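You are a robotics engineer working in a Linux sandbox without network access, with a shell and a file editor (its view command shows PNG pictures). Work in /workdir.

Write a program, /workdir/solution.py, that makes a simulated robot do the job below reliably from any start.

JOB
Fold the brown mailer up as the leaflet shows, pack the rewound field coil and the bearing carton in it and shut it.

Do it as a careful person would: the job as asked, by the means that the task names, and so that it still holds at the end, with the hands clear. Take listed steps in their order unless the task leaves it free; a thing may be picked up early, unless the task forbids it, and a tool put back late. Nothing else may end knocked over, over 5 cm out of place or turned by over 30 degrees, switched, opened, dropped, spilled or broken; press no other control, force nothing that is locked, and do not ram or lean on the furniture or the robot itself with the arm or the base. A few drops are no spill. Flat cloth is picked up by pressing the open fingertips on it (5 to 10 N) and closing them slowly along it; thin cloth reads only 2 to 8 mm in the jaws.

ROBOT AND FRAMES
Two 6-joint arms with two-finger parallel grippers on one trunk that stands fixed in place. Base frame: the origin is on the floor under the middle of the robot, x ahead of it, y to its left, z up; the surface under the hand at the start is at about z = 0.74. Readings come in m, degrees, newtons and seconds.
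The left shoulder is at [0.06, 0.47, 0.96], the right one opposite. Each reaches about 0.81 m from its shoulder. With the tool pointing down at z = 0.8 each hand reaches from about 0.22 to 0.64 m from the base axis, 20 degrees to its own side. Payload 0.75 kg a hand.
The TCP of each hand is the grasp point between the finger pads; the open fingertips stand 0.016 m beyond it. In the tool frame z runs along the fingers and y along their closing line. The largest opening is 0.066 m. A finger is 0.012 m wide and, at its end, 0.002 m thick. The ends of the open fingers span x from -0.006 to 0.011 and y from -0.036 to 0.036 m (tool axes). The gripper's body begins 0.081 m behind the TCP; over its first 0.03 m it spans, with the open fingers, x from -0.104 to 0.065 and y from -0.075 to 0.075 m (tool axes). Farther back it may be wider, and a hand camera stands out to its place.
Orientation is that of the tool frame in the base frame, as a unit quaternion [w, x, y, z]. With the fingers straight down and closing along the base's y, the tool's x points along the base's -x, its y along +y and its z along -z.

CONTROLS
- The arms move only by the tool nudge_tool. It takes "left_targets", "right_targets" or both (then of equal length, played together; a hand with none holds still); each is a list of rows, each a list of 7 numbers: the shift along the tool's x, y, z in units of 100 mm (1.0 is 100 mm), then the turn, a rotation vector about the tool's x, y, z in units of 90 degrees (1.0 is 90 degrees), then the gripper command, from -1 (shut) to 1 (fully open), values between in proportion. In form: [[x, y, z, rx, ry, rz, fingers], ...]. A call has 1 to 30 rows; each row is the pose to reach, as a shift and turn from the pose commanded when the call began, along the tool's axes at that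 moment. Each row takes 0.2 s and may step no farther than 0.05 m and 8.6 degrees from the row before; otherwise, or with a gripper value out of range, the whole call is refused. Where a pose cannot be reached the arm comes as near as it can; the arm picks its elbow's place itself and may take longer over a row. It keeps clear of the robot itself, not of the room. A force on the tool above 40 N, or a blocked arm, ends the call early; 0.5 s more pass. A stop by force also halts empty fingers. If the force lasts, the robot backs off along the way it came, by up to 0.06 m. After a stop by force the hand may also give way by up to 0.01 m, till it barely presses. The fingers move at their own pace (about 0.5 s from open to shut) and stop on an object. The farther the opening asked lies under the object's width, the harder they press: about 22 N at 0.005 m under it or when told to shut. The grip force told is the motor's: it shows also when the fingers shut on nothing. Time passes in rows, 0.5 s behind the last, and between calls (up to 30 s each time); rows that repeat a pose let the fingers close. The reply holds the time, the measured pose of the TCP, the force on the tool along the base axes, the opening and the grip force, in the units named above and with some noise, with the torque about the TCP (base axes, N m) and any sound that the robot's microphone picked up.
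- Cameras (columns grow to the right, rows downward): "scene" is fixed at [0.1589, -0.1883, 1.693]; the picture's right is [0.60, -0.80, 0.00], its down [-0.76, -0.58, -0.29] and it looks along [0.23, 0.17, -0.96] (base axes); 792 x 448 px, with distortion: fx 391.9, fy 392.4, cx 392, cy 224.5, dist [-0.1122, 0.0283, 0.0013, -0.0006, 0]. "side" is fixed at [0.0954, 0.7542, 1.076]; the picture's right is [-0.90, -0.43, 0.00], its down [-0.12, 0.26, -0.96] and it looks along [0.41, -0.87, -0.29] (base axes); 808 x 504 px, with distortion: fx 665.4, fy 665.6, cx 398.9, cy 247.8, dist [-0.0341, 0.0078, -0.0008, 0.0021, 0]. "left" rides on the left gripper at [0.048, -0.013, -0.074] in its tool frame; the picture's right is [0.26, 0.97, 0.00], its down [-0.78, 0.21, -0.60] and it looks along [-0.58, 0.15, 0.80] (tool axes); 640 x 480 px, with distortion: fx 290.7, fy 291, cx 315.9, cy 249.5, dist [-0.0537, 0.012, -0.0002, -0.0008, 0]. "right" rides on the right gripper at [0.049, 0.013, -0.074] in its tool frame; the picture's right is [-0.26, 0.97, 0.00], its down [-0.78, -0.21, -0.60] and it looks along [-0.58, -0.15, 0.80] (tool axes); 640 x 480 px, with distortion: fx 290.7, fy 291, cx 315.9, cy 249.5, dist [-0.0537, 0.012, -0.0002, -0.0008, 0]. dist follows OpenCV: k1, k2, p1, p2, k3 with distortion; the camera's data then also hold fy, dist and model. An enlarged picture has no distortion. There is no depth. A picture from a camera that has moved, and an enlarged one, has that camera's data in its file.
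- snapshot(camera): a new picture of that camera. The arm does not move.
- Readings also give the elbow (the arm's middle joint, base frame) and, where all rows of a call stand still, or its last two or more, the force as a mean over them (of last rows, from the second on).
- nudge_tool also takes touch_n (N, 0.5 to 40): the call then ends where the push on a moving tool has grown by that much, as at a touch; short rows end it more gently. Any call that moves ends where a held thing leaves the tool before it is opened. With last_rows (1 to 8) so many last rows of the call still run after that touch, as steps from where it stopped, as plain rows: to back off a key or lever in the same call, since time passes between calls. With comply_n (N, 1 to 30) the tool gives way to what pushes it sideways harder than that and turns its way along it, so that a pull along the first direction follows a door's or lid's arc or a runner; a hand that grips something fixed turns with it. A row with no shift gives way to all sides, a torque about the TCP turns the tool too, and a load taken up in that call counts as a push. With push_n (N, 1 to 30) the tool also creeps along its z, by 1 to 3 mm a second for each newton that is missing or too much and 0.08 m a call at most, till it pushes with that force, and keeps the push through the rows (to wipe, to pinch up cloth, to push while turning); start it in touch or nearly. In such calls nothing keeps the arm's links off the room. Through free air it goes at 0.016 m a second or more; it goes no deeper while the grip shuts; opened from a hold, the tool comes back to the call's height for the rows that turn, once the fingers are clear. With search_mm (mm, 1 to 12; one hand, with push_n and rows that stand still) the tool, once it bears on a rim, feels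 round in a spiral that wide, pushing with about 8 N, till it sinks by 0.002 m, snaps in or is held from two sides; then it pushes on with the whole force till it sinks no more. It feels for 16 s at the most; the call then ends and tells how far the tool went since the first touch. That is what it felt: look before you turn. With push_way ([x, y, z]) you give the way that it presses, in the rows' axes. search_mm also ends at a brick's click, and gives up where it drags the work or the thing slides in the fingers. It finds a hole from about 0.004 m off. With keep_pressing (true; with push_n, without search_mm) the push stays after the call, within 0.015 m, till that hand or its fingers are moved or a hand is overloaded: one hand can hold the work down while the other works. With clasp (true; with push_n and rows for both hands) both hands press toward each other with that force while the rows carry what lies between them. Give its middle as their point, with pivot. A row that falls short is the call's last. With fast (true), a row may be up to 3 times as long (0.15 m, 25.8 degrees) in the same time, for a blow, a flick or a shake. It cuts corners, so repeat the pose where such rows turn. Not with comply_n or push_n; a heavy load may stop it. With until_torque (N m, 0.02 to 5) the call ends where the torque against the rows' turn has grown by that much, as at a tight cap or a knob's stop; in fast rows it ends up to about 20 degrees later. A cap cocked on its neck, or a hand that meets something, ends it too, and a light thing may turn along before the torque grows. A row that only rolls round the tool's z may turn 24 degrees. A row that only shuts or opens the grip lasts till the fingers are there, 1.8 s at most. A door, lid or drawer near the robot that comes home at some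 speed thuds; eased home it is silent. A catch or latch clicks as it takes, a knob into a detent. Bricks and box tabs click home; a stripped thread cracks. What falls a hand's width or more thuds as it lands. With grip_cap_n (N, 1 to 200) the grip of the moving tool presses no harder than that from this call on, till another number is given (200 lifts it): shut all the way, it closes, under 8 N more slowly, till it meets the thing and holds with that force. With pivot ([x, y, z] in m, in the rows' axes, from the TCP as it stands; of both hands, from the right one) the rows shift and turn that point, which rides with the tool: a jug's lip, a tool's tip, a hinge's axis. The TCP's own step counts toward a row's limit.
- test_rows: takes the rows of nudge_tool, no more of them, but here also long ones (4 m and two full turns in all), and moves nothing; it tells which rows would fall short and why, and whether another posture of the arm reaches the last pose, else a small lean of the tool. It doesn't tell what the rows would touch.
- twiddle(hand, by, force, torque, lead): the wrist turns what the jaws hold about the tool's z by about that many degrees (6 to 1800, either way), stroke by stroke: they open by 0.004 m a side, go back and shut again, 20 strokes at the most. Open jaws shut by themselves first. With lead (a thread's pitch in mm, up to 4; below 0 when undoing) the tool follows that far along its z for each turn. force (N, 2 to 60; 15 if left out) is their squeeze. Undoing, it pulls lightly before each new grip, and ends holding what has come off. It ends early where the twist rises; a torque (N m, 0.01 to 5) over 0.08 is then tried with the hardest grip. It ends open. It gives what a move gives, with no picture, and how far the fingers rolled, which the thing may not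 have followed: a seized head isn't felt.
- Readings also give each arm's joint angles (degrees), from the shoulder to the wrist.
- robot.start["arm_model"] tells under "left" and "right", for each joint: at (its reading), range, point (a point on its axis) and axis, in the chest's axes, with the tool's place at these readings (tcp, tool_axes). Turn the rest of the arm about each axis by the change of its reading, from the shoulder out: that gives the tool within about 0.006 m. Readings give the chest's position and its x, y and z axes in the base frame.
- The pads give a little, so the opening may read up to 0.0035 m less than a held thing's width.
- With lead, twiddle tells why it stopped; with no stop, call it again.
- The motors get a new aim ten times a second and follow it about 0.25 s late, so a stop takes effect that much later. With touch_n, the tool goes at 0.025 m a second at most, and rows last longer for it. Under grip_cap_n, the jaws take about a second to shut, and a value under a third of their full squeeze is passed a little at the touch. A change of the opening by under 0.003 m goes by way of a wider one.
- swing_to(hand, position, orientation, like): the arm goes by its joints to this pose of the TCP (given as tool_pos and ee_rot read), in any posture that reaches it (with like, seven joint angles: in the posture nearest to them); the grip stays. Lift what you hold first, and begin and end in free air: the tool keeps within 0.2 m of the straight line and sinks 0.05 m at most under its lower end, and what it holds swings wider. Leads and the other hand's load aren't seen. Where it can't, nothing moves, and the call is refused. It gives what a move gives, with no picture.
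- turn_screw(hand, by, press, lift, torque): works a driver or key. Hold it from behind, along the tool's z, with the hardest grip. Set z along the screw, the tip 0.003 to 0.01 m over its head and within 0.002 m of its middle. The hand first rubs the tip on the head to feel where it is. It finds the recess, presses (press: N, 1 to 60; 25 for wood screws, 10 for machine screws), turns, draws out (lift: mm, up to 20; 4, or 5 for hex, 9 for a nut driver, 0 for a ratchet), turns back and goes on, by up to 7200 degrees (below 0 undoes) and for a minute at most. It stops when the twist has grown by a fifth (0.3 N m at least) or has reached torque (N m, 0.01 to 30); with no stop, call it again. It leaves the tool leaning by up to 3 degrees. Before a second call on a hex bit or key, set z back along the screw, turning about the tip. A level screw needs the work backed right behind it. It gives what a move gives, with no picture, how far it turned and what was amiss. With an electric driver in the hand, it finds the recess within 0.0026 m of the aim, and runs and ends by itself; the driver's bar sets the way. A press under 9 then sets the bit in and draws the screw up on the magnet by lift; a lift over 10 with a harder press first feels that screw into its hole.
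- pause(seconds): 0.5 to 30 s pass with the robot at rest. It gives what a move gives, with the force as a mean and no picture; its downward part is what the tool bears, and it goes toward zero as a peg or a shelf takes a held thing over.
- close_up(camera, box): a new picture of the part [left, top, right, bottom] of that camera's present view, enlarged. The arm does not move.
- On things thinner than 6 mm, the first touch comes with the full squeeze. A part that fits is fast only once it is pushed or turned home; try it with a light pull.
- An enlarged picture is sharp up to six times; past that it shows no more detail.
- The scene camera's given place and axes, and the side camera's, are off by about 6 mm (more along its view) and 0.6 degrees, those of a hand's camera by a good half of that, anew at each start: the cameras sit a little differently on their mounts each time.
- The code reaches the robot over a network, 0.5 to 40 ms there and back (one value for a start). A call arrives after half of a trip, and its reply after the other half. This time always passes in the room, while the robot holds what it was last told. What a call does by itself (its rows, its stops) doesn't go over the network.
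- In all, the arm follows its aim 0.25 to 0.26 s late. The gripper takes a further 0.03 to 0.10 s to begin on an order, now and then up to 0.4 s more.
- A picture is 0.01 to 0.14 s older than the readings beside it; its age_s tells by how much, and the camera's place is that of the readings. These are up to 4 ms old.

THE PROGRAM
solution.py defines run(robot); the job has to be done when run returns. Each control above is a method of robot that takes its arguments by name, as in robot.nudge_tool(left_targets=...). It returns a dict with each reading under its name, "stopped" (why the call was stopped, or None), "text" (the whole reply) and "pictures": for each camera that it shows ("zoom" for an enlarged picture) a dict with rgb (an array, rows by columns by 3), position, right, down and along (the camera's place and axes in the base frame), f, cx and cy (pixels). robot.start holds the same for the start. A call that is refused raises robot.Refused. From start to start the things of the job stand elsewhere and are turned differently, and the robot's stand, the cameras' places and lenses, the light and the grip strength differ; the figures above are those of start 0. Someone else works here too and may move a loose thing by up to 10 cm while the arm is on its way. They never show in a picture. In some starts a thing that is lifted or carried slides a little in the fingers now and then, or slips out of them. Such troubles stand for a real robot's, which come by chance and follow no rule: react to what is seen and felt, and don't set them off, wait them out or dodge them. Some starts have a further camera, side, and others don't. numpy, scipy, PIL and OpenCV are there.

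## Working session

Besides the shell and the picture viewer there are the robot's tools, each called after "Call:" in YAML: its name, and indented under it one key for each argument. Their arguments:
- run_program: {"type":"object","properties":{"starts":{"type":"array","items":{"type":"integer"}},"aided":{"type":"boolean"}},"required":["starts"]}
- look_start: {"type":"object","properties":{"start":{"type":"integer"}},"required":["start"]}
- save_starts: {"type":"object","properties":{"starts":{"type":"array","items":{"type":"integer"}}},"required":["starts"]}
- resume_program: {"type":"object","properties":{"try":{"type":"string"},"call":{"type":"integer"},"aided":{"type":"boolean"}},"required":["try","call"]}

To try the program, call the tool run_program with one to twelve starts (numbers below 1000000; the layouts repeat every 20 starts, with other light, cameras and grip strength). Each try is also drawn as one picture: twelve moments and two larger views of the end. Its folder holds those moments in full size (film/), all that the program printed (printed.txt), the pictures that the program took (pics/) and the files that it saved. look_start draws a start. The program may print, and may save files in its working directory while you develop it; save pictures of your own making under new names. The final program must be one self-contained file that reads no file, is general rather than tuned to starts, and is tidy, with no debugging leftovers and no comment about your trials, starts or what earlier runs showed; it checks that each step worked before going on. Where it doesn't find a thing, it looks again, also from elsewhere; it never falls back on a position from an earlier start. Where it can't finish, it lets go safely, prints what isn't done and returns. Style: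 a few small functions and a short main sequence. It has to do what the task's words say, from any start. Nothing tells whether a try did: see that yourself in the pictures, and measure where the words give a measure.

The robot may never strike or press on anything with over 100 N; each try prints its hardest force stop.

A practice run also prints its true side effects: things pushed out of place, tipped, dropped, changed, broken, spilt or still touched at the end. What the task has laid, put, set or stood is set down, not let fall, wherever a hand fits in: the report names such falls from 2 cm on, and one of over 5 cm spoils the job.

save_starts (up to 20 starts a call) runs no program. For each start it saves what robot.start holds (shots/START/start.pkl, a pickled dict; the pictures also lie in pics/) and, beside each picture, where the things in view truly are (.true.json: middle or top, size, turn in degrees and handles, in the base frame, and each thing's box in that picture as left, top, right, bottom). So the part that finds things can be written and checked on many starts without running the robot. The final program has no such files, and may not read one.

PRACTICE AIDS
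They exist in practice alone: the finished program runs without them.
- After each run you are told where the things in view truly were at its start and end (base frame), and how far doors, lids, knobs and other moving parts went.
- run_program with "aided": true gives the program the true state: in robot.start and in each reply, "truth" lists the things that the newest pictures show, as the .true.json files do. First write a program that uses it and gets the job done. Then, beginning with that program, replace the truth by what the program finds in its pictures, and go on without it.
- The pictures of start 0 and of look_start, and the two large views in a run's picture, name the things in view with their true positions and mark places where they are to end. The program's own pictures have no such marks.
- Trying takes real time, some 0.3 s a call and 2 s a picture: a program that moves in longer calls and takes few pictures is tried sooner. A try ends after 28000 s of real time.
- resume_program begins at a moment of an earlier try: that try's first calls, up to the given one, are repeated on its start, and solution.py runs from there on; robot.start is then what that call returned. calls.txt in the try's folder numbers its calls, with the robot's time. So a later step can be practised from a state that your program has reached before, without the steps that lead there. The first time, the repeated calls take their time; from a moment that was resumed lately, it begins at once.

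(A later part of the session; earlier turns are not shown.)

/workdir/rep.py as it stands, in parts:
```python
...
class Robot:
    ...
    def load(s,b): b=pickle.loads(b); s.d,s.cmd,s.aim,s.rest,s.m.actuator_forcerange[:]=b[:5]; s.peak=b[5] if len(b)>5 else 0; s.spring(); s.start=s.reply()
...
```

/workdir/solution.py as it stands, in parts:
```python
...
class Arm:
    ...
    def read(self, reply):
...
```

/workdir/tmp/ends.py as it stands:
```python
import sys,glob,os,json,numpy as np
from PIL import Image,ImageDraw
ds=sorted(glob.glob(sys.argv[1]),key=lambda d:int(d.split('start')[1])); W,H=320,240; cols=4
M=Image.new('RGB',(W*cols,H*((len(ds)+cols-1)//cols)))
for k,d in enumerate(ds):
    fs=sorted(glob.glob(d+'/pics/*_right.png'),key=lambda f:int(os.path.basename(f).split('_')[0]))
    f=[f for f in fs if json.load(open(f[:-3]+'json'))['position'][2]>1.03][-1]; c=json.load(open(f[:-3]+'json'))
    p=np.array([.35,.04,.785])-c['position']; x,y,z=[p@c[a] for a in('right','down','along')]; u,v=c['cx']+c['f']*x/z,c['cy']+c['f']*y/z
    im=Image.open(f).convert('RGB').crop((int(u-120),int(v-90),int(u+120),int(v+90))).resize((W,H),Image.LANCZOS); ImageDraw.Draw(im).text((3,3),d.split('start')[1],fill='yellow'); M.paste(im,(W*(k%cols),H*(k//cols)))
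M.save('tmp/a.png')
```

```bash
cd /workdir && export OMP_NUM_THREADS=1 OPENBLAS_NUM_THREADS=1 && python3 - <<'E'
import pickle,glob,numpy as np
for d in sorted(glob.glob('runs/057_*')+glob.glob('runs/056_*')):
    L=pickle.load(open(d+'/log.pkl','rb'))
    out=[]
    for i,(n,name,a,r) in enumerate(L):
        if name=='pause' and a.get('seconds')==24:
            out.append((n,[np.round(L[j][3]['right_contact_force']).tolist() for j in (i-2,i-1,i)],np.round(r['left_contact_force']).tolist(), round(r['right_opening']*1000,1)))
    print(d[5:],out)
    big=[(n,h[0],int(np.linalg.norm(r[h+'_contact_force']))) for n,name,a,r in L for h in('left','right') if h+'_contact_force' in r and np.linalg.norm(r[h+'_contact_force'])>30]
    print('    >30:',big)
E
```

```text
056_start14660 [(178, [[-5.0, -4.0, 8.0], [7.0, 1.0, 17.0], [5.0, 2.0, 15.0]], [-0.0, -0.0, 17.0], 45.6)]
    >30: [(641, 'l', 30)]
056_start15782 [(177, [[-4.0, -4.0, 7.0], [8.0, 3.0, 15.0], [4.0, 5.0, 10.0]], [-3.0, 0.0, 19.0], 44.7)]
    >30: [(78, 'l', 31)]
056_start16904 [(187, [[-5.0, -5.0, 7.0], [9.0, 0.0, 16.0], [6.0, 1.0, 15.0]], [-1.0, -1.0, 14.0], 45.3)]
    >30: []
056_start18029 [(174, [[-5.0, -4.0, 6.0], [11.0, 2.0, 13.0], [7.0, 2.0, 13.0]], [-1.0, -0.0, 13.0], 45.4)]
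    >30: []
057_start14660 [(179, [[-4.0, -5.0, 8.0], [8.0, -1.0, 17.0], [6.0, 0.0, 14.0]], [0.0, -2.0, 14.0], 45.5)]
    >30: [(321, 'l', 30)]
057_start19141 [(186, [[-4.0, -5.0, 7.0], [8.0, 2.0, 15.0], [6.0, 1.0, 13.0]], [-1.0, -2.0, 14.0], 45.7)]
    >30: []
057_start20265 [(175, [[-5.0, -6.0, 7.0], [9.0, 2.0, 15.0], [6.0, 0.0, 15.0]], [1.0, -1.0, 12.0], 45.5)]
    >30: []
057_start21388 [(163, [[-4.0, -5.0, 6.0], [8.0, -1.0, 17.0], [3.0, -0.0, 15.0]], [-0.0, -0.0, 16.0], 44.5)]
    >30: []
057_start22509 [(175, [[-5.0, -5.0, 7.0], [10.0, 2.0, 14.0], [6.0, 2.0, 13.0]], [0.0, -1.0, 13.0], 45.6)]
    >30: []
057_start23633 [(187, [[-5.0, -4.0, 7.0], [9.0, 2.0, 13.0], [7.0, 2.0, 14.0]], [0.0, -1.0, 14.0], 45.6)]
    >30: []
057_start24756 [(166, [[-4.0, -4.0, 7.0], [9.0, 1.0, 15.0], [1.0, -1.0, 3.0]], [1.0, 2.0, 5.0], 46.7)]
    >30: [(309, 'l', 30)]
057_start25879 [(150, [[-3.0, -4.0, 7.0], [7.0, 0.0, 16.0], [5.0, -0.0, 14.0]], [2.0, -1.0, 14.0], 45.2)]
    >30: []
```

```bash
cd /workdir && export OMP_NUM_THREADS=1 OPENBLAS_NUM_THREADS=1 && cat final.sh && sh final.sh && wc solution.py && python3 -m pyflakes solution.py 2>&1 | head; python3 - <<'E'
import ast,re
s=open('solution.py').read()
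t=ast.parse(s)
names=[n.name for n in ast.walk(t) if isinstance(n,(ast.FunctionDef,ast.ClassDef))]+[x.id for n in t.body if isinstance(n,ast.Assign) for y in n.targets for x in ast.walk(y) if isinstance(x,ast.Name)]
print([n for n in set(names) if len(re.findall(r'\b'+n+r'\b',s))<2])
print(max(map(len,s.splitlines())))
E
grep -n "#" solution.py | cut -c1-170; grep -n -i -E "print|open\(|truth|pickle|trial|start [0-9]" solution.py; python3 tmp/ends.py 'runs/057_*'
```

```text
cat src/a_arm.py src/b_box.py src/c_see.py src/d_ops.py src/e_close.py src/x_main.py > solution.py
 1510  9773 72891 solution.py
python3.13: No module named pyflakes
['run']
138
44:# ---------------------------------------------------------------- arms
54:# A tool's place and axes, the jaws' opening, and the force and torque that the tool is to exert there.
296:            if q[4] * arm.goal[4] < 0:  # the forearm must not roll while the wrist passes through straight
343:# ---------------------------------------------------------------- the mailer
472:# ---------------------------------------------------------------- seeing
684:# Fingertip places and hand angles that show the flat blank from all sides, about the table's middle.
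797:        if box.folds[side + "outer"] > 78:  # it stays upright only on its tabs, and then hides these creases
836:# ---------------------------------------------------------------- moves
1001:    with suppress(Trouble):  # the wall may be up far enough even so
1342:    if arm is rig.right:  # folded a little farther, this wing leaves room for a finger behind the tuck
1404:# ---------------------------------------------------------------- the job
1510:        print(f"Given up: {trouble}. Not done: {', '.join(name for name, *_ in to_do)}.")
```

```bash
cd /workdir && cat src/b_box.py src/c_see.py
```

```text
# ---------------------------------------------------------------- the mailer

CARD = 3
EAR = [(59.6, 90), (118, 90), (116, 116.7), (101, 142), (63.5, 142), (59.6, 139)]
WING = [(123, 82), (222.5, 82), (203.5, 136), (169, 136), (153, 125), (138, 112), (128.5, 99.5), (124.5, 90)]
TUCK = [(228.6, 77.5), (266, 77.5), (274, 76), (280.4, 71.5), (284.9, 65), (286.5, 57)]
INNER = [(54, 163.1), (51, 224.2), (40, 224.2), (39, 226.5), (19, 226.5), (18, 224.2)]
NOTCH = [(-119.5, 11), (-114, 9.6), (-108.6, 0), (-114, -9.6), (-119.5, -11)]


def band(u0, u1, v0, v1):
    return [(u0, v0), (u1, v0), (u1, v1), (u0, v1)]


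def die_cut():
    """Each panel's parent, a point on its crease, the crease's axis and its outline on the flat blank."""
    panels = {"floor": (None, (0, 0), X, band(-56.5, 56.5, -93.3, 93.3)),
              "front": ("floor", (-56.5, 0), Y, band(-119.5, -56.5, -90, 90) + NOTCH),
              "back": ("floor", (56.5, 0), -Y, band(56.5, 119.5, -90, 90)),
              "lid": ("back", (119.5, 0), -Y, band(119.5, 228.6, -82, 82)),
              "tuck": ("lid", (228.6, 0), -Y, [(u, -v) for u, v in TUCK] + TUCK[::-1])}
    for name, s in ("left ", 1), ("right ", -1):
        for part, parent, v, outline in (
                ("front ear", "front", 90, [(-u, v) for u, v in EAR[::-1]]), ("back ear", "back", 90, EAR),
                ("wing", "lid", 82, WING), ("outer", "floor", 93.3, band(-58, 58, 93.3, 156.3)),
                ("top", name + "outer", 156.3, band(-54, 54, 156.3, 163.1)),
                ("inner", name + "top", 163.1, INNER + [(-u, v) for u, v in INNER[::-1]])):
            panels[name + part] = parent, (0, s * v), s * X, [(a, s * b) for a, b in outline[::s]]
    return panels


PANELS = die_cut()


def unfold(folds, R=np.eye(3), p=np.zeros(3)):
    """For each panel, the turn and shift that carry it from the flat blank to its place."""
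    frames = {None: (R, p)}
    for name, (parent, point, axis, _) in PANELS.items():
        R, p = frames[parent]
        folded = R @ about(axis, folds[name])
        frames[name] = folded, p + (R - folded) @ (*point, CARD / 2)
    return frames


class Thing:
    """A thing to be packed: a block with rounded corners, that can be taken from two sides or four."""

    def __init__(self, name, size, rounding, colour):
        self.name, self.size, self.rounding, self.colour = name, size, rounding, colour
        self.place, self.yaw, self.sides = None, 0, 4 if size[0] == size[1] else 2

    def corners(self):
        if self.place is None:
            return np.zeros((0, 3))
        bearing = np.arange(0, 360, 22.5) + 11.25
        out = np.c_[cos(bearing), sin(bearing), 0 * bearing]
        ring = np.sign(out) * (np.divide(self.size, 2) - self.rounding) + out * self.rounding
        return self.place + np.vstack([ring, ring + self.size[2] * Z]) @ about(Z, self.yaw).T


class Mailer:
    """Where the mailer lies and how far each crease is folded (degrees)."""

    def __init__(self, origin, heading, things=()):
        self.origin, self.heading, self.folds = np.array(origin, float), heading, dict.fromkeys(PANELS, 0.)
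        self.expected, self.matches, self.things = {}, {}, list(things)

    def expect(self, arm=None, **folds):
        """Note how the creases should stand after a move; those that come in pairs are on the arm's side."""
        self.expected |= {part if part in PANELS else f"{arm.name} {part.replace('_', ' ')}": angle for part, angle in folds.items()}

    def exposed(self):
        """The panels that are up from the table and not yet covered."""
        parts = ["front"] * bool(self.folds["front"] > 40)
        parts += [f"{side} {wall} ear" for side in ("left", "right") for wall in ("front", "back")
                  if self.folds[wall] > 60 and self.folds[side + " outer"] < 25]
        if self.folds["back"] < 60:
            return parts
        return parts + (["tuck", "left wing", "right wing"] if self.folds["lid"] < 60 else ["lid"])

    def holds(self, thing):
        return thing.place is not None and (abs(about(Z, -self.heading) @ (thing.place - self.origin))[:2] < [45, 70]).all()

    @property
    def state(self):
        return np.r_[self.origin[:2], self.heading, list(self.folds.values())[1:]]

    @state.setter
    def state(self, x):
        self.origin, self.heading, self.folds = np.r_[x[:2], TABLE], x[2], dict(zip(PANELS, [0, *x[3:]]))

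    def frames(self):
        return unfold(self.folds, about(Z, self.heading), self.origin)

    def fold(self, arm, part):
        return self.folds[part if part in PANELS else f"{arm.name} {part}"]

    def local(self, arm, shift):
        """A shift in the base frame, as it is given for the left side."""
        return about(Z, -self.heading) @ shift * [1, arm.side, 1]

    def spot(self, arm, point, folds):
        """Where a point of the flat blank comes under these folds, and which way the card faces there.

        The point lies on the last panel named, and is given for the left side."""
        names = [part if part in PANELS else "left " + part for part in folds]
        present = {name: self.folds[name.replace("left", arm.name)] for name in PANELS}
        R, p = unfold(present | dict(zip(names, folds.values())))[names[-1]]
        return R @ point + p, R[:, 2]

    def tipped(self, pose, point, axis, angle):
        """Where a hand that holds the mailer goes when the mailer is turned about a line."""
        M = about(Z, self.heading)
        centre, R = self.origin + M @ point, about(M @ axis / np.linalg.norm(axis), angle)
        return pose._replace(place=centre + R @ (pose.place - centre), axes=R @ pose.axes)

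    def pose(self, arm, place, roll, lean=0, pitch=0, grip=0, finger=0, force=(0, 0, 0), skew=0, yaw=0):
        """The pose that puts a fingertip at a place given for the left side.

        The hand, pointing down, has its camera at the bearing `roll` from u; then it leans
        toward its own side and pitches toward the robot. finger: 1 or -1 along the left
        tool's y, or 0 for midway between both.
        """
        s, M = arm.side, about(Z, self.heading)
        R = M @ about(Z, s * yaw) @ about(Y, -pitch) @ about(X, -s * lean) @ about(Z, s * roll) @ np.diag([1, -1, -1]) @ about(Y, skew)
        tip, force = R @ (TIP + Y * s * finger * grip / 2), M @ np.multiply(force, [1, s, 1])
        return Pose(self.origin + M @ np.multiply(place, [1, s, 1]) - tip, R, grip, np.r_[force, np.cross(tip, force)])


# ---------------------------------------------------------------- seeing

NAMES = list(PANELS)


def chart():
    """A map of the flat blank that holds each panel's number plus one, 1 mm a pixel."""
    labels = np.zeros((601, 601), "u1")
    for k, (*_, outline) in enumerate(PANELS.values()):
        cv2.fillPoly(labels, [np.int32(16 * (np.array(outline)[:, ::-1] + 300))], k + 1, shift=4)
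    return labels


CHART = chart()


def panel_at(points):
    cells = np.clip(np.rint(points[..., :2] + 300), 0, 600).astype(int)
    return CHART[cells[..., 0], cells[..., 1]].astype(int) - 1


def rims():
    """Points along all outlines: their panel, place and outward direction, and the crease that they lie on (0: none)."""
    found = []
    for k, (parent, *_, outline) in enumerate(PANELS.values()):
        corners = np.c_[outline, np.full(len(outline), CARD / 2)]
        for a, b in zip(corners, np.roll(corners, -1, 0)):
            length = np.linalg.norm(b - a)
            out = np.cross(b - a, Z) / length
            for along in np.linspace(0, 1, int(length / 4) + 2)[1:-1]:
                point = a + (b - a) * along
                beyond = panel_at(point + 1.2 * out)
                hinged = beyond >= 0 and (NAMES[beyond] == parent or PANELS[NAMES[beyond]][0] == NAMES[k])
                found.append((k, point, out, max(k, beyond) if hinged else 0))
    return map(np.array, zip(*found))


RIM_PANEL, RIM, RIM_OUT, RIM_CREASE = rims()
CORNER_PANEL, CORNER = map(np.array, zip(*[(k, (*corner, CARD / 2)) for k, name in enumerate(NAMES) for corner in PANELS[name][3]]))
CUTS = np.flatnonzero(np.diff(CORNER_PANEL)) + 1


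def unit(vectors):
    return vectors / (np.linalg.norm(vectors, axis=-1, keepdims=True) + 1e-9)


def stacked(box):
    return [np.array(part) for part in zip(*list(box.frames().values())[1:])]


def carried(frames, panels, points):
    return np.einsum("nij,nj->ni", frames[0][panels], points) + frames[1][panels]


def first_hit(frames, eye, points, own):
    """How far along the way from the eye to each point another panel than its own is met (1: at the point)."""
    start, way, panel = (eye - frames[1])[:, None] @ frames[0], (points - eye) @ frames[0], np.arange(len(NAMES))[:, None]
    share = (CARD * (start[..., 2] > CARD / 2) - start[..., 2]) / (way[..., 2] + 1e-9)
    met = (panel_at(start + share[..., None] * way) == panel) & (share > 0) & (own != panel)
    return np.where(met, share, np.inf).min(0)


def lens(arm):
    """A hand camera's place and axes in the tool's frame."""
    return np.array([48.5, -12.9 * arm.side, -73.5]), about(Z, 90 - 14.85 * arm.side) @ about(X, -36.6)


class View:
    """A hand camera's picture, and where the camera was."""

    def __init__(self, picture, arm):
        red, green, blue = np.moveaxis(cv2.GaussianBlur(picture["rgb"].astype("f4"), (0, 0), .6), 2, 0)
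        total = red + green + blue + 30
        self.picture, self.arm, self.light, self.glare = picture, arm, np.log(total), red > 249
        self.brown, self.yellow = (red - green) / total, (green - blue) / total
        dark = (total < .5 * np.percentile(total, 75)) & (self.brown < .05)
        self.dark = cv2.morphologyEx(dark.astype("f4"), cv2.MORPH_OPEN, np.ones((5, 5)))
        self.clear = 1 - cv2.dilate(np.maximum(self.dark, arm.fingers), np.ones((7, 7)))
        u, _, v = np.linalg.svd(np.c_[picture["right"], picture["down"], picture["along"]])
        tool = u @ v @ lens(arm)[1].T
        self.q = inverse(arm.side, 1000 * np.array(picture["position"]) - tool @ lens(arm)[0], tool, arm.q)
        self.place, self.axes = self.camera()

    def camera(self):
        """Where a hand's camera truly was, as far as the arm's errors are known."""
        (p, R), (place, axes), errors = self.arm.tool(self.q), lens(self.arm), self.arm.errors
        return p + R @ (place + errors[11:14]), R @ turn(errors[14:]) @ axes

    def pixels(self, points):
        c, seen = self.picture, (points - self.place) @ self.axes
        x, y = np.moveaxis(seen[..., :2] / np.maximum(seen[..., 2:], 1), -1, 0)
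        k1, k2, p1, p2, k3 = c.get("dist", np.zeros(5))
        r = np.minimum(x * x + y * y, 3)
        gain = 1 + k1 * r + k2 * r ** 2 + k3 * r ** 3
        return np.stack([(x * gain + 2 * p1 * x * y + p2 * (r + 2 * x * x)) * c["f"] + c["cx"],
                         (y * gain + 2 * p2 * x * y + p1 * (r + 2 * y * y)) * c.get("fy", c["f"]) + c["cy"]], -1)

    def of_table(self, image, percentile=50):
        """What an image holds on the middle of the table."""
        at = self.pixels(np.mgrid[260:600:10, -330:270:10, TABLE:TABLE + 1].reshape(3, -1).T)
        values = sample(image, at)[sample(self.clear, at) > .9]
        return np.percentile(values if len(values) else image, percentile)

    @cached_property
    def card(self):
        """A half-size map: 1 where the picture is browner than the table or its shadows, -1 where it is not, 0 if in doubt."""
        browner = self.brown - self.of_table(self.brown, 12)
        shade = np.clip((self.of_table(self.light) - self.light - .3) / .6, 0, 1)
        card = np.clip((browner - .025 - .025 * shade) / (.008 + .012 * shade), -1, 1) * self.clear * (browner < .15)
        return cv2.resize(np.maximum(card, self.glare - 1.), None, fx=.5, fy=.5, interpolation=cv2.INTER_AREA)

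    @cached_property
    def cool(self):
        """A map of what is greyer or bluer than table and card, from 0 to 1."""
        cooler = self.of_table(self.brown + self.yellow, 25) - self.brown - self.yellow
        return np.float32(np.clip(cooler / .04 - .6, 0, 1) * self.clear)

    def edges(self, box, only=slice(None)):
        """The rim points in sight: their panels, places on the blank, outward directions in the picture,
        and whether they stand against the background."""
        frames, folds = stacked(box), np.array(list(box.folds.values()))
        panels, rim, crease = RIM_PANEL[only], RIM[only], RIM_CREASE[only]
        R, middle = frames[0][panels], carried(frames, panels, rim)
        ray, out = middle - self.place, np.einsum("nij,nj->ni", R, RIM_OUT[only])
        along = np.cross(R[:, :, 2], out)
        across = unit(np.cross(ray, along))
        across *= np.sign((across * out).sum(1))[:, None]
        outermost = CARD / 2 * np.sign((across * R[:, :, 2]).sum(1))[:, None]
        points, far = middle + outermost * R[:, :, 2], np.linalg.norm(ray, axis=1)
        keep = (first_hit(frames, self.place, points, panels) > 1 - 2.5 / far) & ((crease == 0) | (abs(folds[crease]) > 25))
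        at, ahead, beyond = self.pixels(np.array([points, points + along, points + across]))
        normal = unit(ahead - at)[:, ::-1] * [1, -1]
        normal *= np.sign((normal * (beyond - at)).sum(1))[:, None]
        free = np.isinf(first_hit(frames, self.place, points + across * far[:, None] / 100, panels))
        return panels[keep], (rim + outermost * Z)[keep], normal[keep], free[keep]

    def steps(self, at, normal, free, offsets, width):
        """How much the picture looks like the card's edge (0 to 1) at these offsets from each point."""
        inner, outer = (at[:, None] + normal[:, None] * (offsets + side * width)[:, None] for side in (-1, 1))
        browner = (sample(self.brown, inner) - sample(self.brown, outer)) / .03
        lighter = (sample(self.light, inner) - sample(self.light, outer)) / .3
        step = np.where(free[:, None], browner, np.maximum(abs(browner), abs(lighter)))
        return np.clip(step, 0, 1) ** 2 * sample(self.clear, inner) * sample(self.clear, outer)

    def match(self, box):
        """The share of the box's outline in sight that the picture bears out."""
        panels, points, normal, free = self.edges(box)
        at = self.pixels(carried(stacked(box), panels, points))
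        return self.steps(at, normal, free, np.zeros(1), 1.5)[free].sum() / (sample(self.clear, at)[free].sum() + 10)


def sample(image, at):
    return map_coordinates(image, [at[..., 1], at[..., 0]], order=1)


def within(image, outlines):
    """The sum of an image within the outlines, and the area of these."""
    mask = np.zeros(image.shape, "u1")
    for outline in outlines:
        cv2.fillPoly(mask, [np.int32(16 * outline)], 1, shift=4)
    area = cv2.countNonZero(mask)
    return cv2.mean(image, mask)[0] * area, area


def align(views, box, place, spread, reaches):
    """Fit the card's edges to the pictures, searching ever fewer pixels round them.

    place(x) sets the box or the cameras; spread is the doubt in x beforehand. Returns x and its information."""
    x, prior = np.zeros(len(spread)), np.diag(1 / np.square(spread))
    for reach in reaches:
        place(x)
        seen = [[part[edges[3]] for part in edges] for edges in (view.edges(box) for view in views)]
        offsets = np.linspace(-2.5, 2.5, 41) * reach

        def pixels(x):
            place(x)
            frames = stacked(box)
            return [view.pixels(carried(frames, panels, points)) for view, (panels, points, *_) in zip(views, seen)]
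        at, normals = pixels(x), np.vstack([edges[2] for edges in seen])
        J = np.array([((np.vstack(pixels(x + dx / 100)) - np.vstack(at)) * normals).sum(1) for dx in np.diag(spread)]).T * 100 / spread
        steps = np.vstack([view.steps(p, *edges[2:], offsets, max(reach / 4, 1)) for view, p, edges in zip(views, at, seen)])
        change = np.zeros_like(x)
        for _ in range(8):
            belief = steps * np.exp(-((offsets - (J @ change)[:, None]) / reach) ** 2 / 2)
            weight = belief.sum(1) / (belief.sum(1) + 1) / max(reach / 2, 1) ** 2
            information = J.T * weight @ J + prior
            change = np.linalg.solve(information, J.T @ (weight * (belief @ offsets) / (belief.sum(1) + 1e-9)) - prior @ x)
        x = x + change
    place(x)
    return x, information


def search(views, box, span, turns):
    """Move the box to where its outline fits best, within a span (mm) and among these turns."""
    shifts = np.mgrid[-span:span + 1:8, -span:span + 1:8, :1].reshape(3, -1).T
    start, scores = box.heading, np.zeros((len(turns), len(shifts)))
    for row, turned in zip(scores, turns):
        box.heading = start + turned
        for view in views:
            panels, points, normal, free = view.edges(box)
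            use = np.flatnonzero(free)[::3]
            at = view.pixels(carried(stacked(box), panels[use], points[use]) + shifts[:, None]).reshape(-1, 2)
            steps = view.steps(at, np.tile(normal[use], (len(shifts), 1)), np.ones(len(at), bool), np.zeros(1), 7)
            row += steps.reshape(len(shifts), -1).sum(1)
    turned, shift = np.unravel_index(scores.argmax(), scores.shape)
    box.origin, box.heading = box.origin + shifts[shift], start + turns[turned]


def snapshot(rig, arm):
    return View(rig.robot.snapshot(camera=arm.name)["pictures"][arm.name], arm)


# Fingertip places and hand angles that show the flat blank from all sides, about the table's middle.
SURVEY = [(350, 250, 145, 90, 0, 0), (330, 120, 160, 180, 10, 0), (410, 120, 120, 30, 10, 30), (430, 140, 170, 0, 0, -20),
          (460, 140, 170, 300, 70, -15), (380, 210, 150, 270, 75, 45), (325, 120, 150, 210, 70, 15), (350, 250, 145, 90, 0, 0)]
ERRORS = np.r_[rad([2] * 6), [4] * 3, rad([.4] * 2), [4] * 3, rad([.4] * 3)]


def from_blank(view, box):
    M = about(Z, -box.heading)
    place, axes = view.camera()
    return M @ (place - box.origin), M @ axes


def sighting(view, box):
    """Where the camera stood in the blank's frame, and the weight of that; None if the blank is not there."""
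    blank, (place, axes) = Mailer(np.zeros(3), 0), from_blank(view, box)

    def move(x):
        view.place, view.axes = place + x[:3], turn(x[3:]) @ axes
    _, information = align([view], blank, move, np.r_[[10] * 3, rad([4] * 3)], [20, 20, 14, 10, 7, 5, 3, 2, 1.5, 1.5])
    if view.match(blank) > .45:
        doubt = 2 * np.linalg.inv(information) + np.diag(np.r_[[.2] * 3, rad([.05] * 3)] ** 2)
        return view, np.linalg.cholesky(np.linalg.inv(doubt)).T


def adjust(rig, box, sightings):
    """Fit the arms' errors and the blank's place to the sightings; returns how far each is then off."""
    def misses(x):
        rig.left.errors, rig.right.errors, box.origin, box.heading = x[:17], x[17:34], np.r_[x[34:36], TABLE], x[36]
        return np.r_[np.ravel([weight @ gap(from_blank(view, box), (view.place, view.axes)) for view, weight in sightings]),
                     x[:34] / np.tile(ERRORS, 2)]
    start = np.r_[rig.left.errors, rig.right.errors, box.origin[:2], box.heading]
    best = least_squares(misses, start, x_scale=np.r_[ERRORS, ERRORS, 30, 30, 3], loss="soft_l1", f_scale=2, ftol=1e-4).x
    return np.linalg.norm(misses(best)[:-34].reshape(-1, 6), axis=1)


def calibrate(rig, box):
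    """Find the flat blank, and learn from it how the arms and their cameras differ from their readings."""
    sightings, off, dark, middle = [], [], {arm: [] for arm in rig.arms}, Mailer((0, 20, TABLE), 0)
    rig.left.errors, rig.right.errors = np.zeros((2, 17))
    for *place, roll, lean, pitch in SURVEY:
        rig.swing({arm: middle.pose(arm, place, roll, lean, pitch, OPEN) for arm in rig.arms}, rig.arms if lean > 35 else ())
        for arm in rig.arms:
            view, guess = snapshot(rig, arm), Mailer(box.origin, box.heading)
            dark[arm].append(view.dark)
            if len(sightings) < 4:
                search([view], guess, *((48, np.arange(-8, 9, 4)) if sightings else (136, np.arange(-60, 61, 4))))
            found = sighting(view, guess)
            if found:
                sightings.append(found)
                box.origin, box.heading = guess.origin, guess.heading
                off = adjust(rig, box, sightings)
    for arm in rig.arms:
        arm.fingers = np.float32(np.mean(dark[arm], 0) > .45)
    sound = [found for found, miss in zip(sightings, off) if miss < 8]
    return len(sound) > 11 and np.median(adjust(rig, box, sound)) < 4


def climb(score, x, ways, sizes):
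    """Step along the ways, by ever smaller sizes, while the score rises; returns the best score and its x."""
    best = score(x)
    for size in sizes:
        for _ in range(6):
            before = best
            for way in ways:
                for step in size * way, -size * way:
                    while (tried := score(x + step)) > best:
                        best, x = tried, x + step
            if best == before:
                break
    return best, x


def bendings():
    """The ways in which the mailer's state may change: it shifts or turns, a crease bends, or one bends against the next."""
    ways = dict(zip(["x", "y", *NAMES], np.eye(len(NAMES) + 2)))
    return [*ways.values(), *(ways[name] - ways[parent] for name, (parent, *_) in PANELS.items()
                              if parent and parent != "floor" and not name.endswith(("ear", "wing")))]


def shaped(views, box, start):
    """How well the mailer can be made to cover the card in the pictures, starting from this state, and in which state."""
    def score(x):
        box.state = x
        corners = carried(stacked(box), CORNER_PANEL, CORNER)
        if corners[:, 2].min() < TABLE - 8 or x[3:].min() < -32:
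            return -np.inf
        covered = sum(within(view.card, np.split(view.pixels(corners) / 2 - .25, CUTS))[0] for view in views)
        return covered - 3 * abs(x - start)[3:].sum()
    ways = bendings()
    _, x = climb(score, start, [*ways[:2], ways[2] / 4], (48, 16, 4))
    return climb(score, x, ways, (48, 16, 6, 2))


def scan(views, box, flap):
    """Set a flap to the angle at which its edges show best: it may stand in front of other card, or of its own brown shadow."""
    def evidence(angle):
        box.folds[flap], total = angle, 0
        for view in views:
            panels, points, normal, free = view.edges(box, RIM_PANEL == NAMES.index(flap))
            at = view.pixels(carried(stacked(box), panels, points))
            total += (view.steps(at, normal, free, np.arange(-1, 2), 1.5).max(1) - .4 * sample(view.clear, at)).sum()
        return total
    present, angles = box.folds[flap], np.arange(68, 94, 2.) if flap == "front" else np.arange(-24, 120, 4.)
    _, box.folds[flap] = max((evidence(present) + 12, present), *((evidence(angle), angle) for angle in angles))


def fitted(views, box, shifts, enough):
    """Find the mailer in the pictures: folded as expected, as it was before, or otherwise. Tells whether it is there."""
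    before = box.state
    box.folds.update(box.expected)
    starts = [np.r_[state[:2] + shift, state[2:]] for state in [box.state, before][:1 + bool(box.expected)] for shift in shifts]
    _, box.state = max((shaped(views, box, start) for start in starts), key=lambda found: found[0])
    for side in "left ", "right ":
        if box.folds[side + "outer"] > 78:  # it stays upright only on its tabs, and then hides these creases
            box.folds.update({side + part: 90 for part in ("outer", "top", "inner", "front ear", "back ear")})
    rough = box.state

    def place(change):
        box.state = rough + change
    align(views, box, place, np.r_[3, 3, [2] * (len(rough) - 2)], [3, 2, 1.5, 1.5])
    for flap in box.exposed():
        scan(views, box, flap)
    matches = [view.match(box) for view in views]
    box.matches = {view.arm.name: match for view, match in zip(views[:2], matches)}
    found = np.mean(matches) > enough and min(matches) > enough - .2
    if not found:
        box.state = before
    return found


def located(views, thing):
    """Find a thing by its colour, size and shape, near its last place first; its place is None if it is not in the pictures."""
    grid = np.moveaxis(np.mgrid[150:740:4, -430:330:4, TABLE + 14:TABLE + 15][..., 0], 0, -1)
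    coloured = [np.float32(thing.colour(view) * (1 - view.arm.fingers)) for view in views]
    masks = [np.maximum(own, view.cool / 3) for view, own in zip(views, coloured)]
    own, cool = (sum(sample(image, view.pixels(grid)) for image, view in zip(images, views))
                 for images in (coloured, [view.cool for view in views]))
    votes = cv2.blur(own, (13, 13)) ** 2 / (cv2.blur(own + cool, (31, 31)) + .02)
    if thing.place is not None:
        votes /= 1 + np.sum((grid - thing.place) ** 2, -1) / 80 ** 2

    def covered(x, images):
        thing.place, thing.yaw = np.r_[x[:2], TABLE], x[2]
        return np.array([within(image, [cv2.convexHull(np.float32(view.pixels(thing.corners())))]) for image, view in zip(images, views)])
    starts = [np.r_[grid.reshape(-1, 3)[votes.argmax(), :2], yaw] for yaw in (0, 60, 120)]
    _, x = max((climb(lambda x: covered(x, masks)[:, 0].sum(), start, np.diag([1, 1, 3]), (6, 2, .5)) for start in starts),
               key=lambda found: found[0])
    if max(filled / (area + 100) for filled, area in covered(x, coloured)) < .16:
        thing.place = None
    return thing.place is not None
```

View /workdir/tmp/a.png

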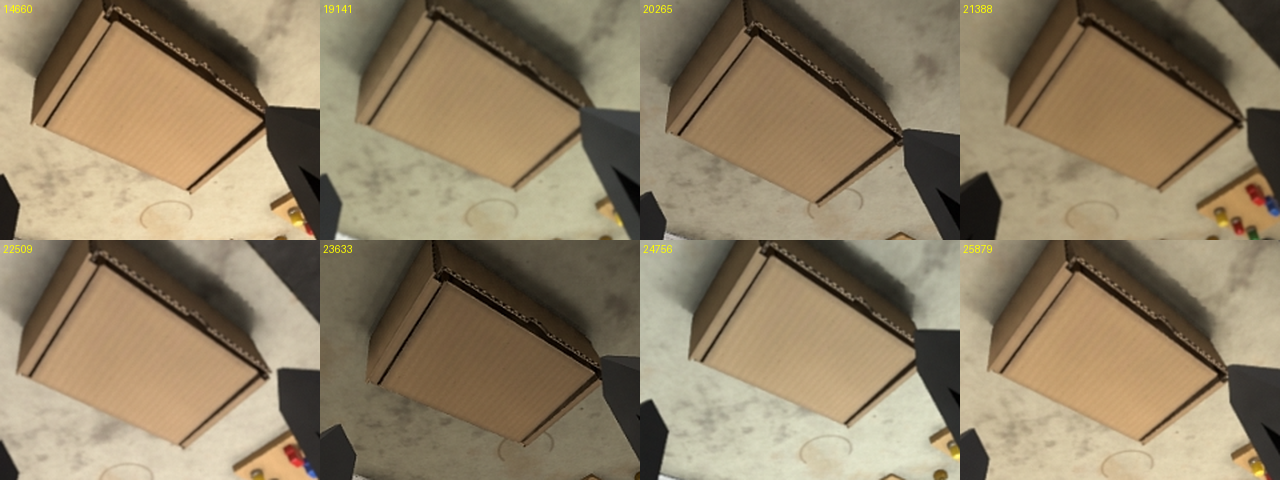

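Call:
run_program:
  starts: [26002,27124,28247,29368,30489,31610,32731,33852,34973,36094,37215,38336]
  aided: false

```text
start 26002: the program ran to its end; ended at 1016 s after 556 calls; force stops 0; side effects: none; picture: runs/058_start26002/film.png
truly, at the start (base frame, m): brown mailer middle [0.35, 0.012, 0.741], turned -71.0 degrees; rewound field coil middle [0.318, -0.228, 0.748], turned -27.0 degrees; brown mailer inside top [0.353, 0.013, 0.743], turned -71.0 degrees; bearing carton middle [0.516, -0.27, 0.748], turned 117.0 degrees; brown mailer left front ear middle [0.231, 0.093, 0.741], turned to -0.0 degrees (shut 90.0, open 0.0); brown mailer front wall middle [0.266, -0.016, 0.741], turned to 0.0 degrees (shut 90.0, open 0.0); brown mailer left outer wall middle [0.309, 0.13, 0.741], turned to -0.0 degrees (shut 90.0, open 0.0); brown mailer left wall top middle [0.298, 0.163, 0.741], turned to 0.0 degrees (shut 90.0, open 0.0); brown mailer left inner wall middle [0.287, 0.196, 0.741], turned to 0.0 degrees (shut 90.0, open 0.0); brown mailer left back ear middle [0.395, 0.149, 0.741], turned to 0.0 degrees (shut 90.0, open 0.0); brown mailer back wall middle [0.433, 0.04, 0.741], turned to -0.0 degrees (shut 90.0, open 0.0); brown mailer right inner wall middle [0.412, -0.172, 0.741], turned to 0.0 degrees (shut 90.0, open 0.0); brown mailer right front ear middle [0.304, -0.125, 0.741], turned to -0.0 degrees (shut 90.0, open 0.0); brown mailer right outer wall middle [0.39, -0.106, 0.741], turned to -0.0 degrees (shut 90.0, open 0.0); brown mailer right wall top middle [0.401, -0.139, 0.741], turned to 0.0 degrees (shut 90.0, open 0.0); brown mailer right back ear middle [0.468, -0.069, 0.741], turned to 0.0 degrees (shut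 90.0, open 0.0)
truly, at the end (base frame, m): brown mailer middle [0.345, 0.047, 0.741], turned -85.0 degrees; rewound field coil middle [0.349, 0.081, 0.751], turned -176.0 degrees; brown mailer inside top [0.349, 0.047, 0.743], turned -85.0 degrees; bearing carton middle [0.354, 0.019, 0.751], turned -175.0 degrees; red link plug middle [0.31, 0.349, 0.762], turned -90.0 degrees; yellow pilot lamp middle [0.37, 0.351, 0.763], turned -90.0 degrees; brown mailer left wall top middle [0.337, 0.137, 0.805], turned to 83.1 degrees (shut 90.0, open 0.0); brown mailer left outer wall middle [0.337, 0.14, 0.773], turned to 89.6 degrees (shut 90.0, open 0.0); red pilot lamp middle [0.37, 0.395, 0.763], turned -90.0 degrees; blue link plug middle [0.31, 0.395, 0.762], turned -90.0 degrees; brown mailer left back ear middle [0.368, 0.139, 0.771], turned to 89.5 degrees (shut 90.0, open 0.0); brown mailer left inner wall middle [0.338, 0.133, 0.774], turned to 96.2 degrees (shut 90.0, open 0.0); brown mailer left lid wing middle [0.339, 0.127, 0.779], turned to 93.1 degrees (shut 90.0, open 0.0); brown mailer left front ear middle [0.302, 0.134, 0.774], turned to 89.5 degrees (shut 90.0, open 0.0); lamp block middle [0.34, 0.395, 0.747], turned -90.0 degrees; brown mailer right wall top middle [0.352, -0.043, 0.805], turned to 83.6 degrees (shut 90.0, open 0.0)
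truly, parts that move: brown mailer left front ear turns from 90 (shut) to 0 (open) degrees: -0 at the start, -26 to 149.7 on the way, 89.5 at the end; brown mailer front wall turns from 90 (shut) to 0 (open) degrees: 0 at the start, 0 to 145.8 on the way, 83.4 at the end; brown mailer left outer wall turns from 90 (shut) to 0 (open) degrees: -0 at the start, -0 to 91.2 on the way, 89.6 at the end; brown mailer left wall top turns from 90 (shut) to 0 (open) degrees: 0 at the start, -0.5 to 99.5 on the way, 83.1 at the end; brown mailer left inner wall turns from 90 (shut) to 0 (open) degrees: 0 at the start, -0.1 to 107.8 on the way, 96.2 at the end; brown mailer left back ear turns from 90 (shut) to 0 (open) degrees: 0 at the start, -28 to 148.1 on the way, 89.5 at the end; brown mailer back wall turns from 90 (shut) to 0 (open) degrees: -0 at the start, -0.1 to 134.6 on the way, 91.2 at the end; brown mailer right inner wall turns from 90 (shut) to 0 (open) degrees: 0 at the start, -0.1 to 108.1 on the way, 95.7 at the end

start 27124: the program ran to its end; ended at 1083 s after 595 calls; force stops 0; side effects: none; picture: runs/058_start27124/film.png
truly, at the start (base frame, m): brown mailer middle [0.412, 0.117, 0.741], turned -58.0 degrees; rewound field coil middle [0.37, -0.232, 0.748], turned -41.0 degrees; brown mailer inside top [0.416, 0.119, 0.743], turned -58.0 degrees; bearing carton middle [0.576, -0.221, 0.748], turned 27.0 degrees; brown mailer front wall middle [0.338, 0.07, 0.741], turned to 0.0 degrees (shut 90.0, open 0.0); brown mailer left front ear middle [0.278, 0.168, 0.741], turned to -0.0 degrees (shut 90.0, open 0.0); brown mailer left outer wall middle [0.346, 0.223, 0.741], turned to -0.0 degrees (shut 90.0, open 0.0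); brown mailer right front ear middle [0.401, -0.026, 0.741], turned to -0.0 degrees (shut 90.0, open 0.0); brown mailer left wall top middle [0.327, 0.252, 0.741], turned to 0.0 degrees (shut 90.0, open 0.0); brown mailer back wall middle [0.487, 0.164, 0.741], turned to -0.0 degrees (shut 90.0, open 0.0); brown mailer left inner wall middle [0.309, 0.281, 0.741], turned to 0.0 degrees (shut 90.0, open 0.0); brown mailer left back ear middle [0.424, 0.261, 0.741], turned to 0.0 degrees (shut 90.0, open 0.0); brown mailer right outer wall middle [0.479, 0.012, 0.741], turned to -0.0 degrees (shut 90.0, open 0.0); brown mailer right wall top middle [0.498, -0.018, 0.741], turned to 0.0 degrees (shut 90.0, open 0.0); brown mailer right back ear middle [0.547, 0.066, 0.741], turned to 0.0 degrees (shut 90.0, open 0.0); brown mailer right inner wall middle [0.516, -0.047, 0.741], turned to 0.0 degrees (shut 90.0, open 0.0)
truly, at the end (base frame, m): brown mailer middle [0.348, 0.044, 0.741], turned -86.0 degrees; rewound field coil middle [0.355, 0.08, 0.751], turned -176.0 degrees; brown mailer inside top [0.352, 0.044, 0.743], turned -86.0 degrees; bearing carton middle [0.359, 0.016, 0.751], turned 96.0 degrees; brown mailer left wall top middle [0.342, 0.134, 0.805], turned to 81.4 degrees (shut 90.0, open 0.0); brown mailer left outer wall middle [0.342, 0.137, 0.773], turned to 89.6 degrees (shut 90.0, open 0.0); brown mailer left back ear middle [0.373, 0.135, 0.771], turned to 89.5 degrees (shut 90.0, open 0.0); brown mailer left inner wall middle [0.343, 0.13, 0.775], turned to 97.8 degrees (shut 90.0, open 0.0); brown mailer left lid wing middle [0.344, 0.125, 0.779], turned to 91.6 degrees (shut 90.0, open 0.0); red link plug middle [0.36, 0.399, 0.762],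 turned -90.0 degrees; brown mailer left front ear middle [0.308, 0.131, 0.774], turned to 89.5 degrees (shut 90.0, open 0.0); yellow pilot lamp middle [0.42, 0.401, 0.763], turned -90.0 degrees; brown mailer right wall top middle [0.353, -0.046, 0.805], turned to 89.1 degrees (shut 90.0, open 0.0); brown mailer right outer wall middle [0.354, -0.05, 0.773], turned to 89.6 degrees (shut 90.0, open 0.0); blue link plug middle [0.36, 0.445, 0.762], turned -90.0 degrees; brown mailer right front ear middle [0.319, -0.049, 0.774], turned to 89.5 degrees (shut 90.0, open 0.0)
truly, parts that move: brown mailer front wall turns from 90 (shut) to 0 (open) degrees: 0 at the start, 0 to 145.7 on the way, 84 at the end; brown mailer left front ear turns from 90 (shut) to 0 (open) degrees: -0 at the start, -25.8 to 154.1 on the way, 89.5 at the end; brown mailer left outer wall turns from 90 (shut) to 0 (open) degrees: -0 at the start, -0 to 90.9 on the way, 89.6 at the end; brown mailer right front ear turns from 90 (shut) to 0 (open) degrees: -0 at the start, -25.8 to 150.6 on the way, 89.5 at the end; brown mailer left wall top turns from 90 (shut) to 0 (open) degrees: 0 at the start, -0.5 to 98.7 on the way, 81.4 at the end; brown mailer back wall turns from 90 (shut) to 0 (open) degrees: -0 at the start, -0 to 134.8 on the way, 91.2 at the end; brown mailer left inner wall turns from 90 (shut) to 0 (open) degrees: 0 at the start, 0 to 110.2 on the way, 97.8 at the end; brown mailer left back ear turns from 90 (shut) to 0 (open) degrees: 0 at the start, -27.8 to 151.1 on the way, 89.5 at the end

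start 28247: the program ran to its end; ended at 1010 s after 563 calls; force stops 0; side effects: none; picture: runs/058_start28247/film.png
truly, at the start (base frame, m): brown mailer middle [0.311, 0.04, 0.741], turned -76.0 degrees; rewound field coil middle [0.549, -0.237, 0.748], turned 142.0 degrees; brown mailer inside top [0.314, 0.041, 0.743], turned -76.0 degrees; bearing carton middle [0.314, -0.246, 0.748], turned 126.0 degrees; brown mailer right inner wall middle [0.358, -0.148, 0.741], turned to 0.0 degrees (shut 90.0, open 0.0); brown mailer right wall top middle [0.35, -0.115, 0.741], turned to 0.0 degrees (shut 90.0, open 0.0); brown mailer right outer wall middle [0.341, -0.081, 0.741], turned to -0.0 degrees (shut 90.0, open 0.0); brown mailer front wall middle [0.226, 0.019, 0.741], turned to 0.0 degrees (shut 90.0, open 0.0); brown mailer right front ear middle [0.255, -0.093, 0.741], turned to -0.0 degrees (shut 90.0, open 0.0); brown mailer left outer wall middle [0.28, 0.161, 0.741], turned to -0.0 degrees (shut 90.0, open 0.0); brown mailer left front ear middle [0.199, 0.13, 0.741], turned to -0.0 degrees (shut 90.0, open 0.0); brown mailer right back ear middle [0.423, -0.05, 0.741], turned to 0.0 degrees (shut 90.0, open 0.0); brown mailer back wall middle [0.396, 0.061, 0.741], turned to -0.0 degrees (shut 90.0, open 0.0); brown mailer left wall top middle [0.272, 0.195, 0.741], turned to 0.0 degrees (shut 90.0, open 0.0); brown mailer left back ear middle [0.367, 0.173, 0.741], turned to 0.0 degrees (shut 90.0, open 0.0); brown mailer left inner wall middle [0.263, 0.228, 0.741], turned to 0.0 degrees (shut 90.0, open 0.0)
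truly, at the end (base frame, m): brown mailer middle [0.347, 0.029, 0.741], turned -85.0 degrees; rewound field coil middle [0.351, 0.065, 0.751], turned -177.0 degrees; brown mailer inside top [0.351, 0.029, 0.743], turned -85.0 degrees; bearing carton middle [0.358, 0.002, 0.751], turned 5.0 degrees; yellow pilot lamp middle [0.37, 0.351, 0.763], turned -90.0 degrees; red link plug middle [0.31, 0.349, 0.762], turned -90.0 degrees; brown mailer left wall top middle [0.339, 0.119, 0.805], turned to 87.1 degrees (shut 90.0, open 0.0); red pilot lamp middle [0.37, 0.395, 0.763], turned -90.0 degrees; blue link plug middle [0.31, 0.395, 0.762], turned -90.0 degrees; brown mailer left outer wall middle [0.338, 0.122, 0.773], turned to 89.6 degrees (shut 90.0, open 0.0); brown mailer left back ear middle [0.37, 0.122, 0.771], turned to 89.5 degrees (shut 90.0, open 0.0); brown mailer right wall top middle [0.356, -0.061, 0.804], turned to 91.9 degrees (shut 90.0, open 0.0); brown mailer left inner wall middle [0.339, 0.115, 0.774], turned to 92.2 degrees (shut 90.0, open 0.0); brown mailer left lid wing middle [0.341, 0.111, 0.779], turned to 90.4 degrees (shut 90.0, open 0.0); lamp block middle [0.34, 0.395, 0.747], turned -90.0 degrees; brown mailer left front ear middle [0.304, 0.115, 0.774], turned to 89.5 degrees (shut 90.0, open 0.0)
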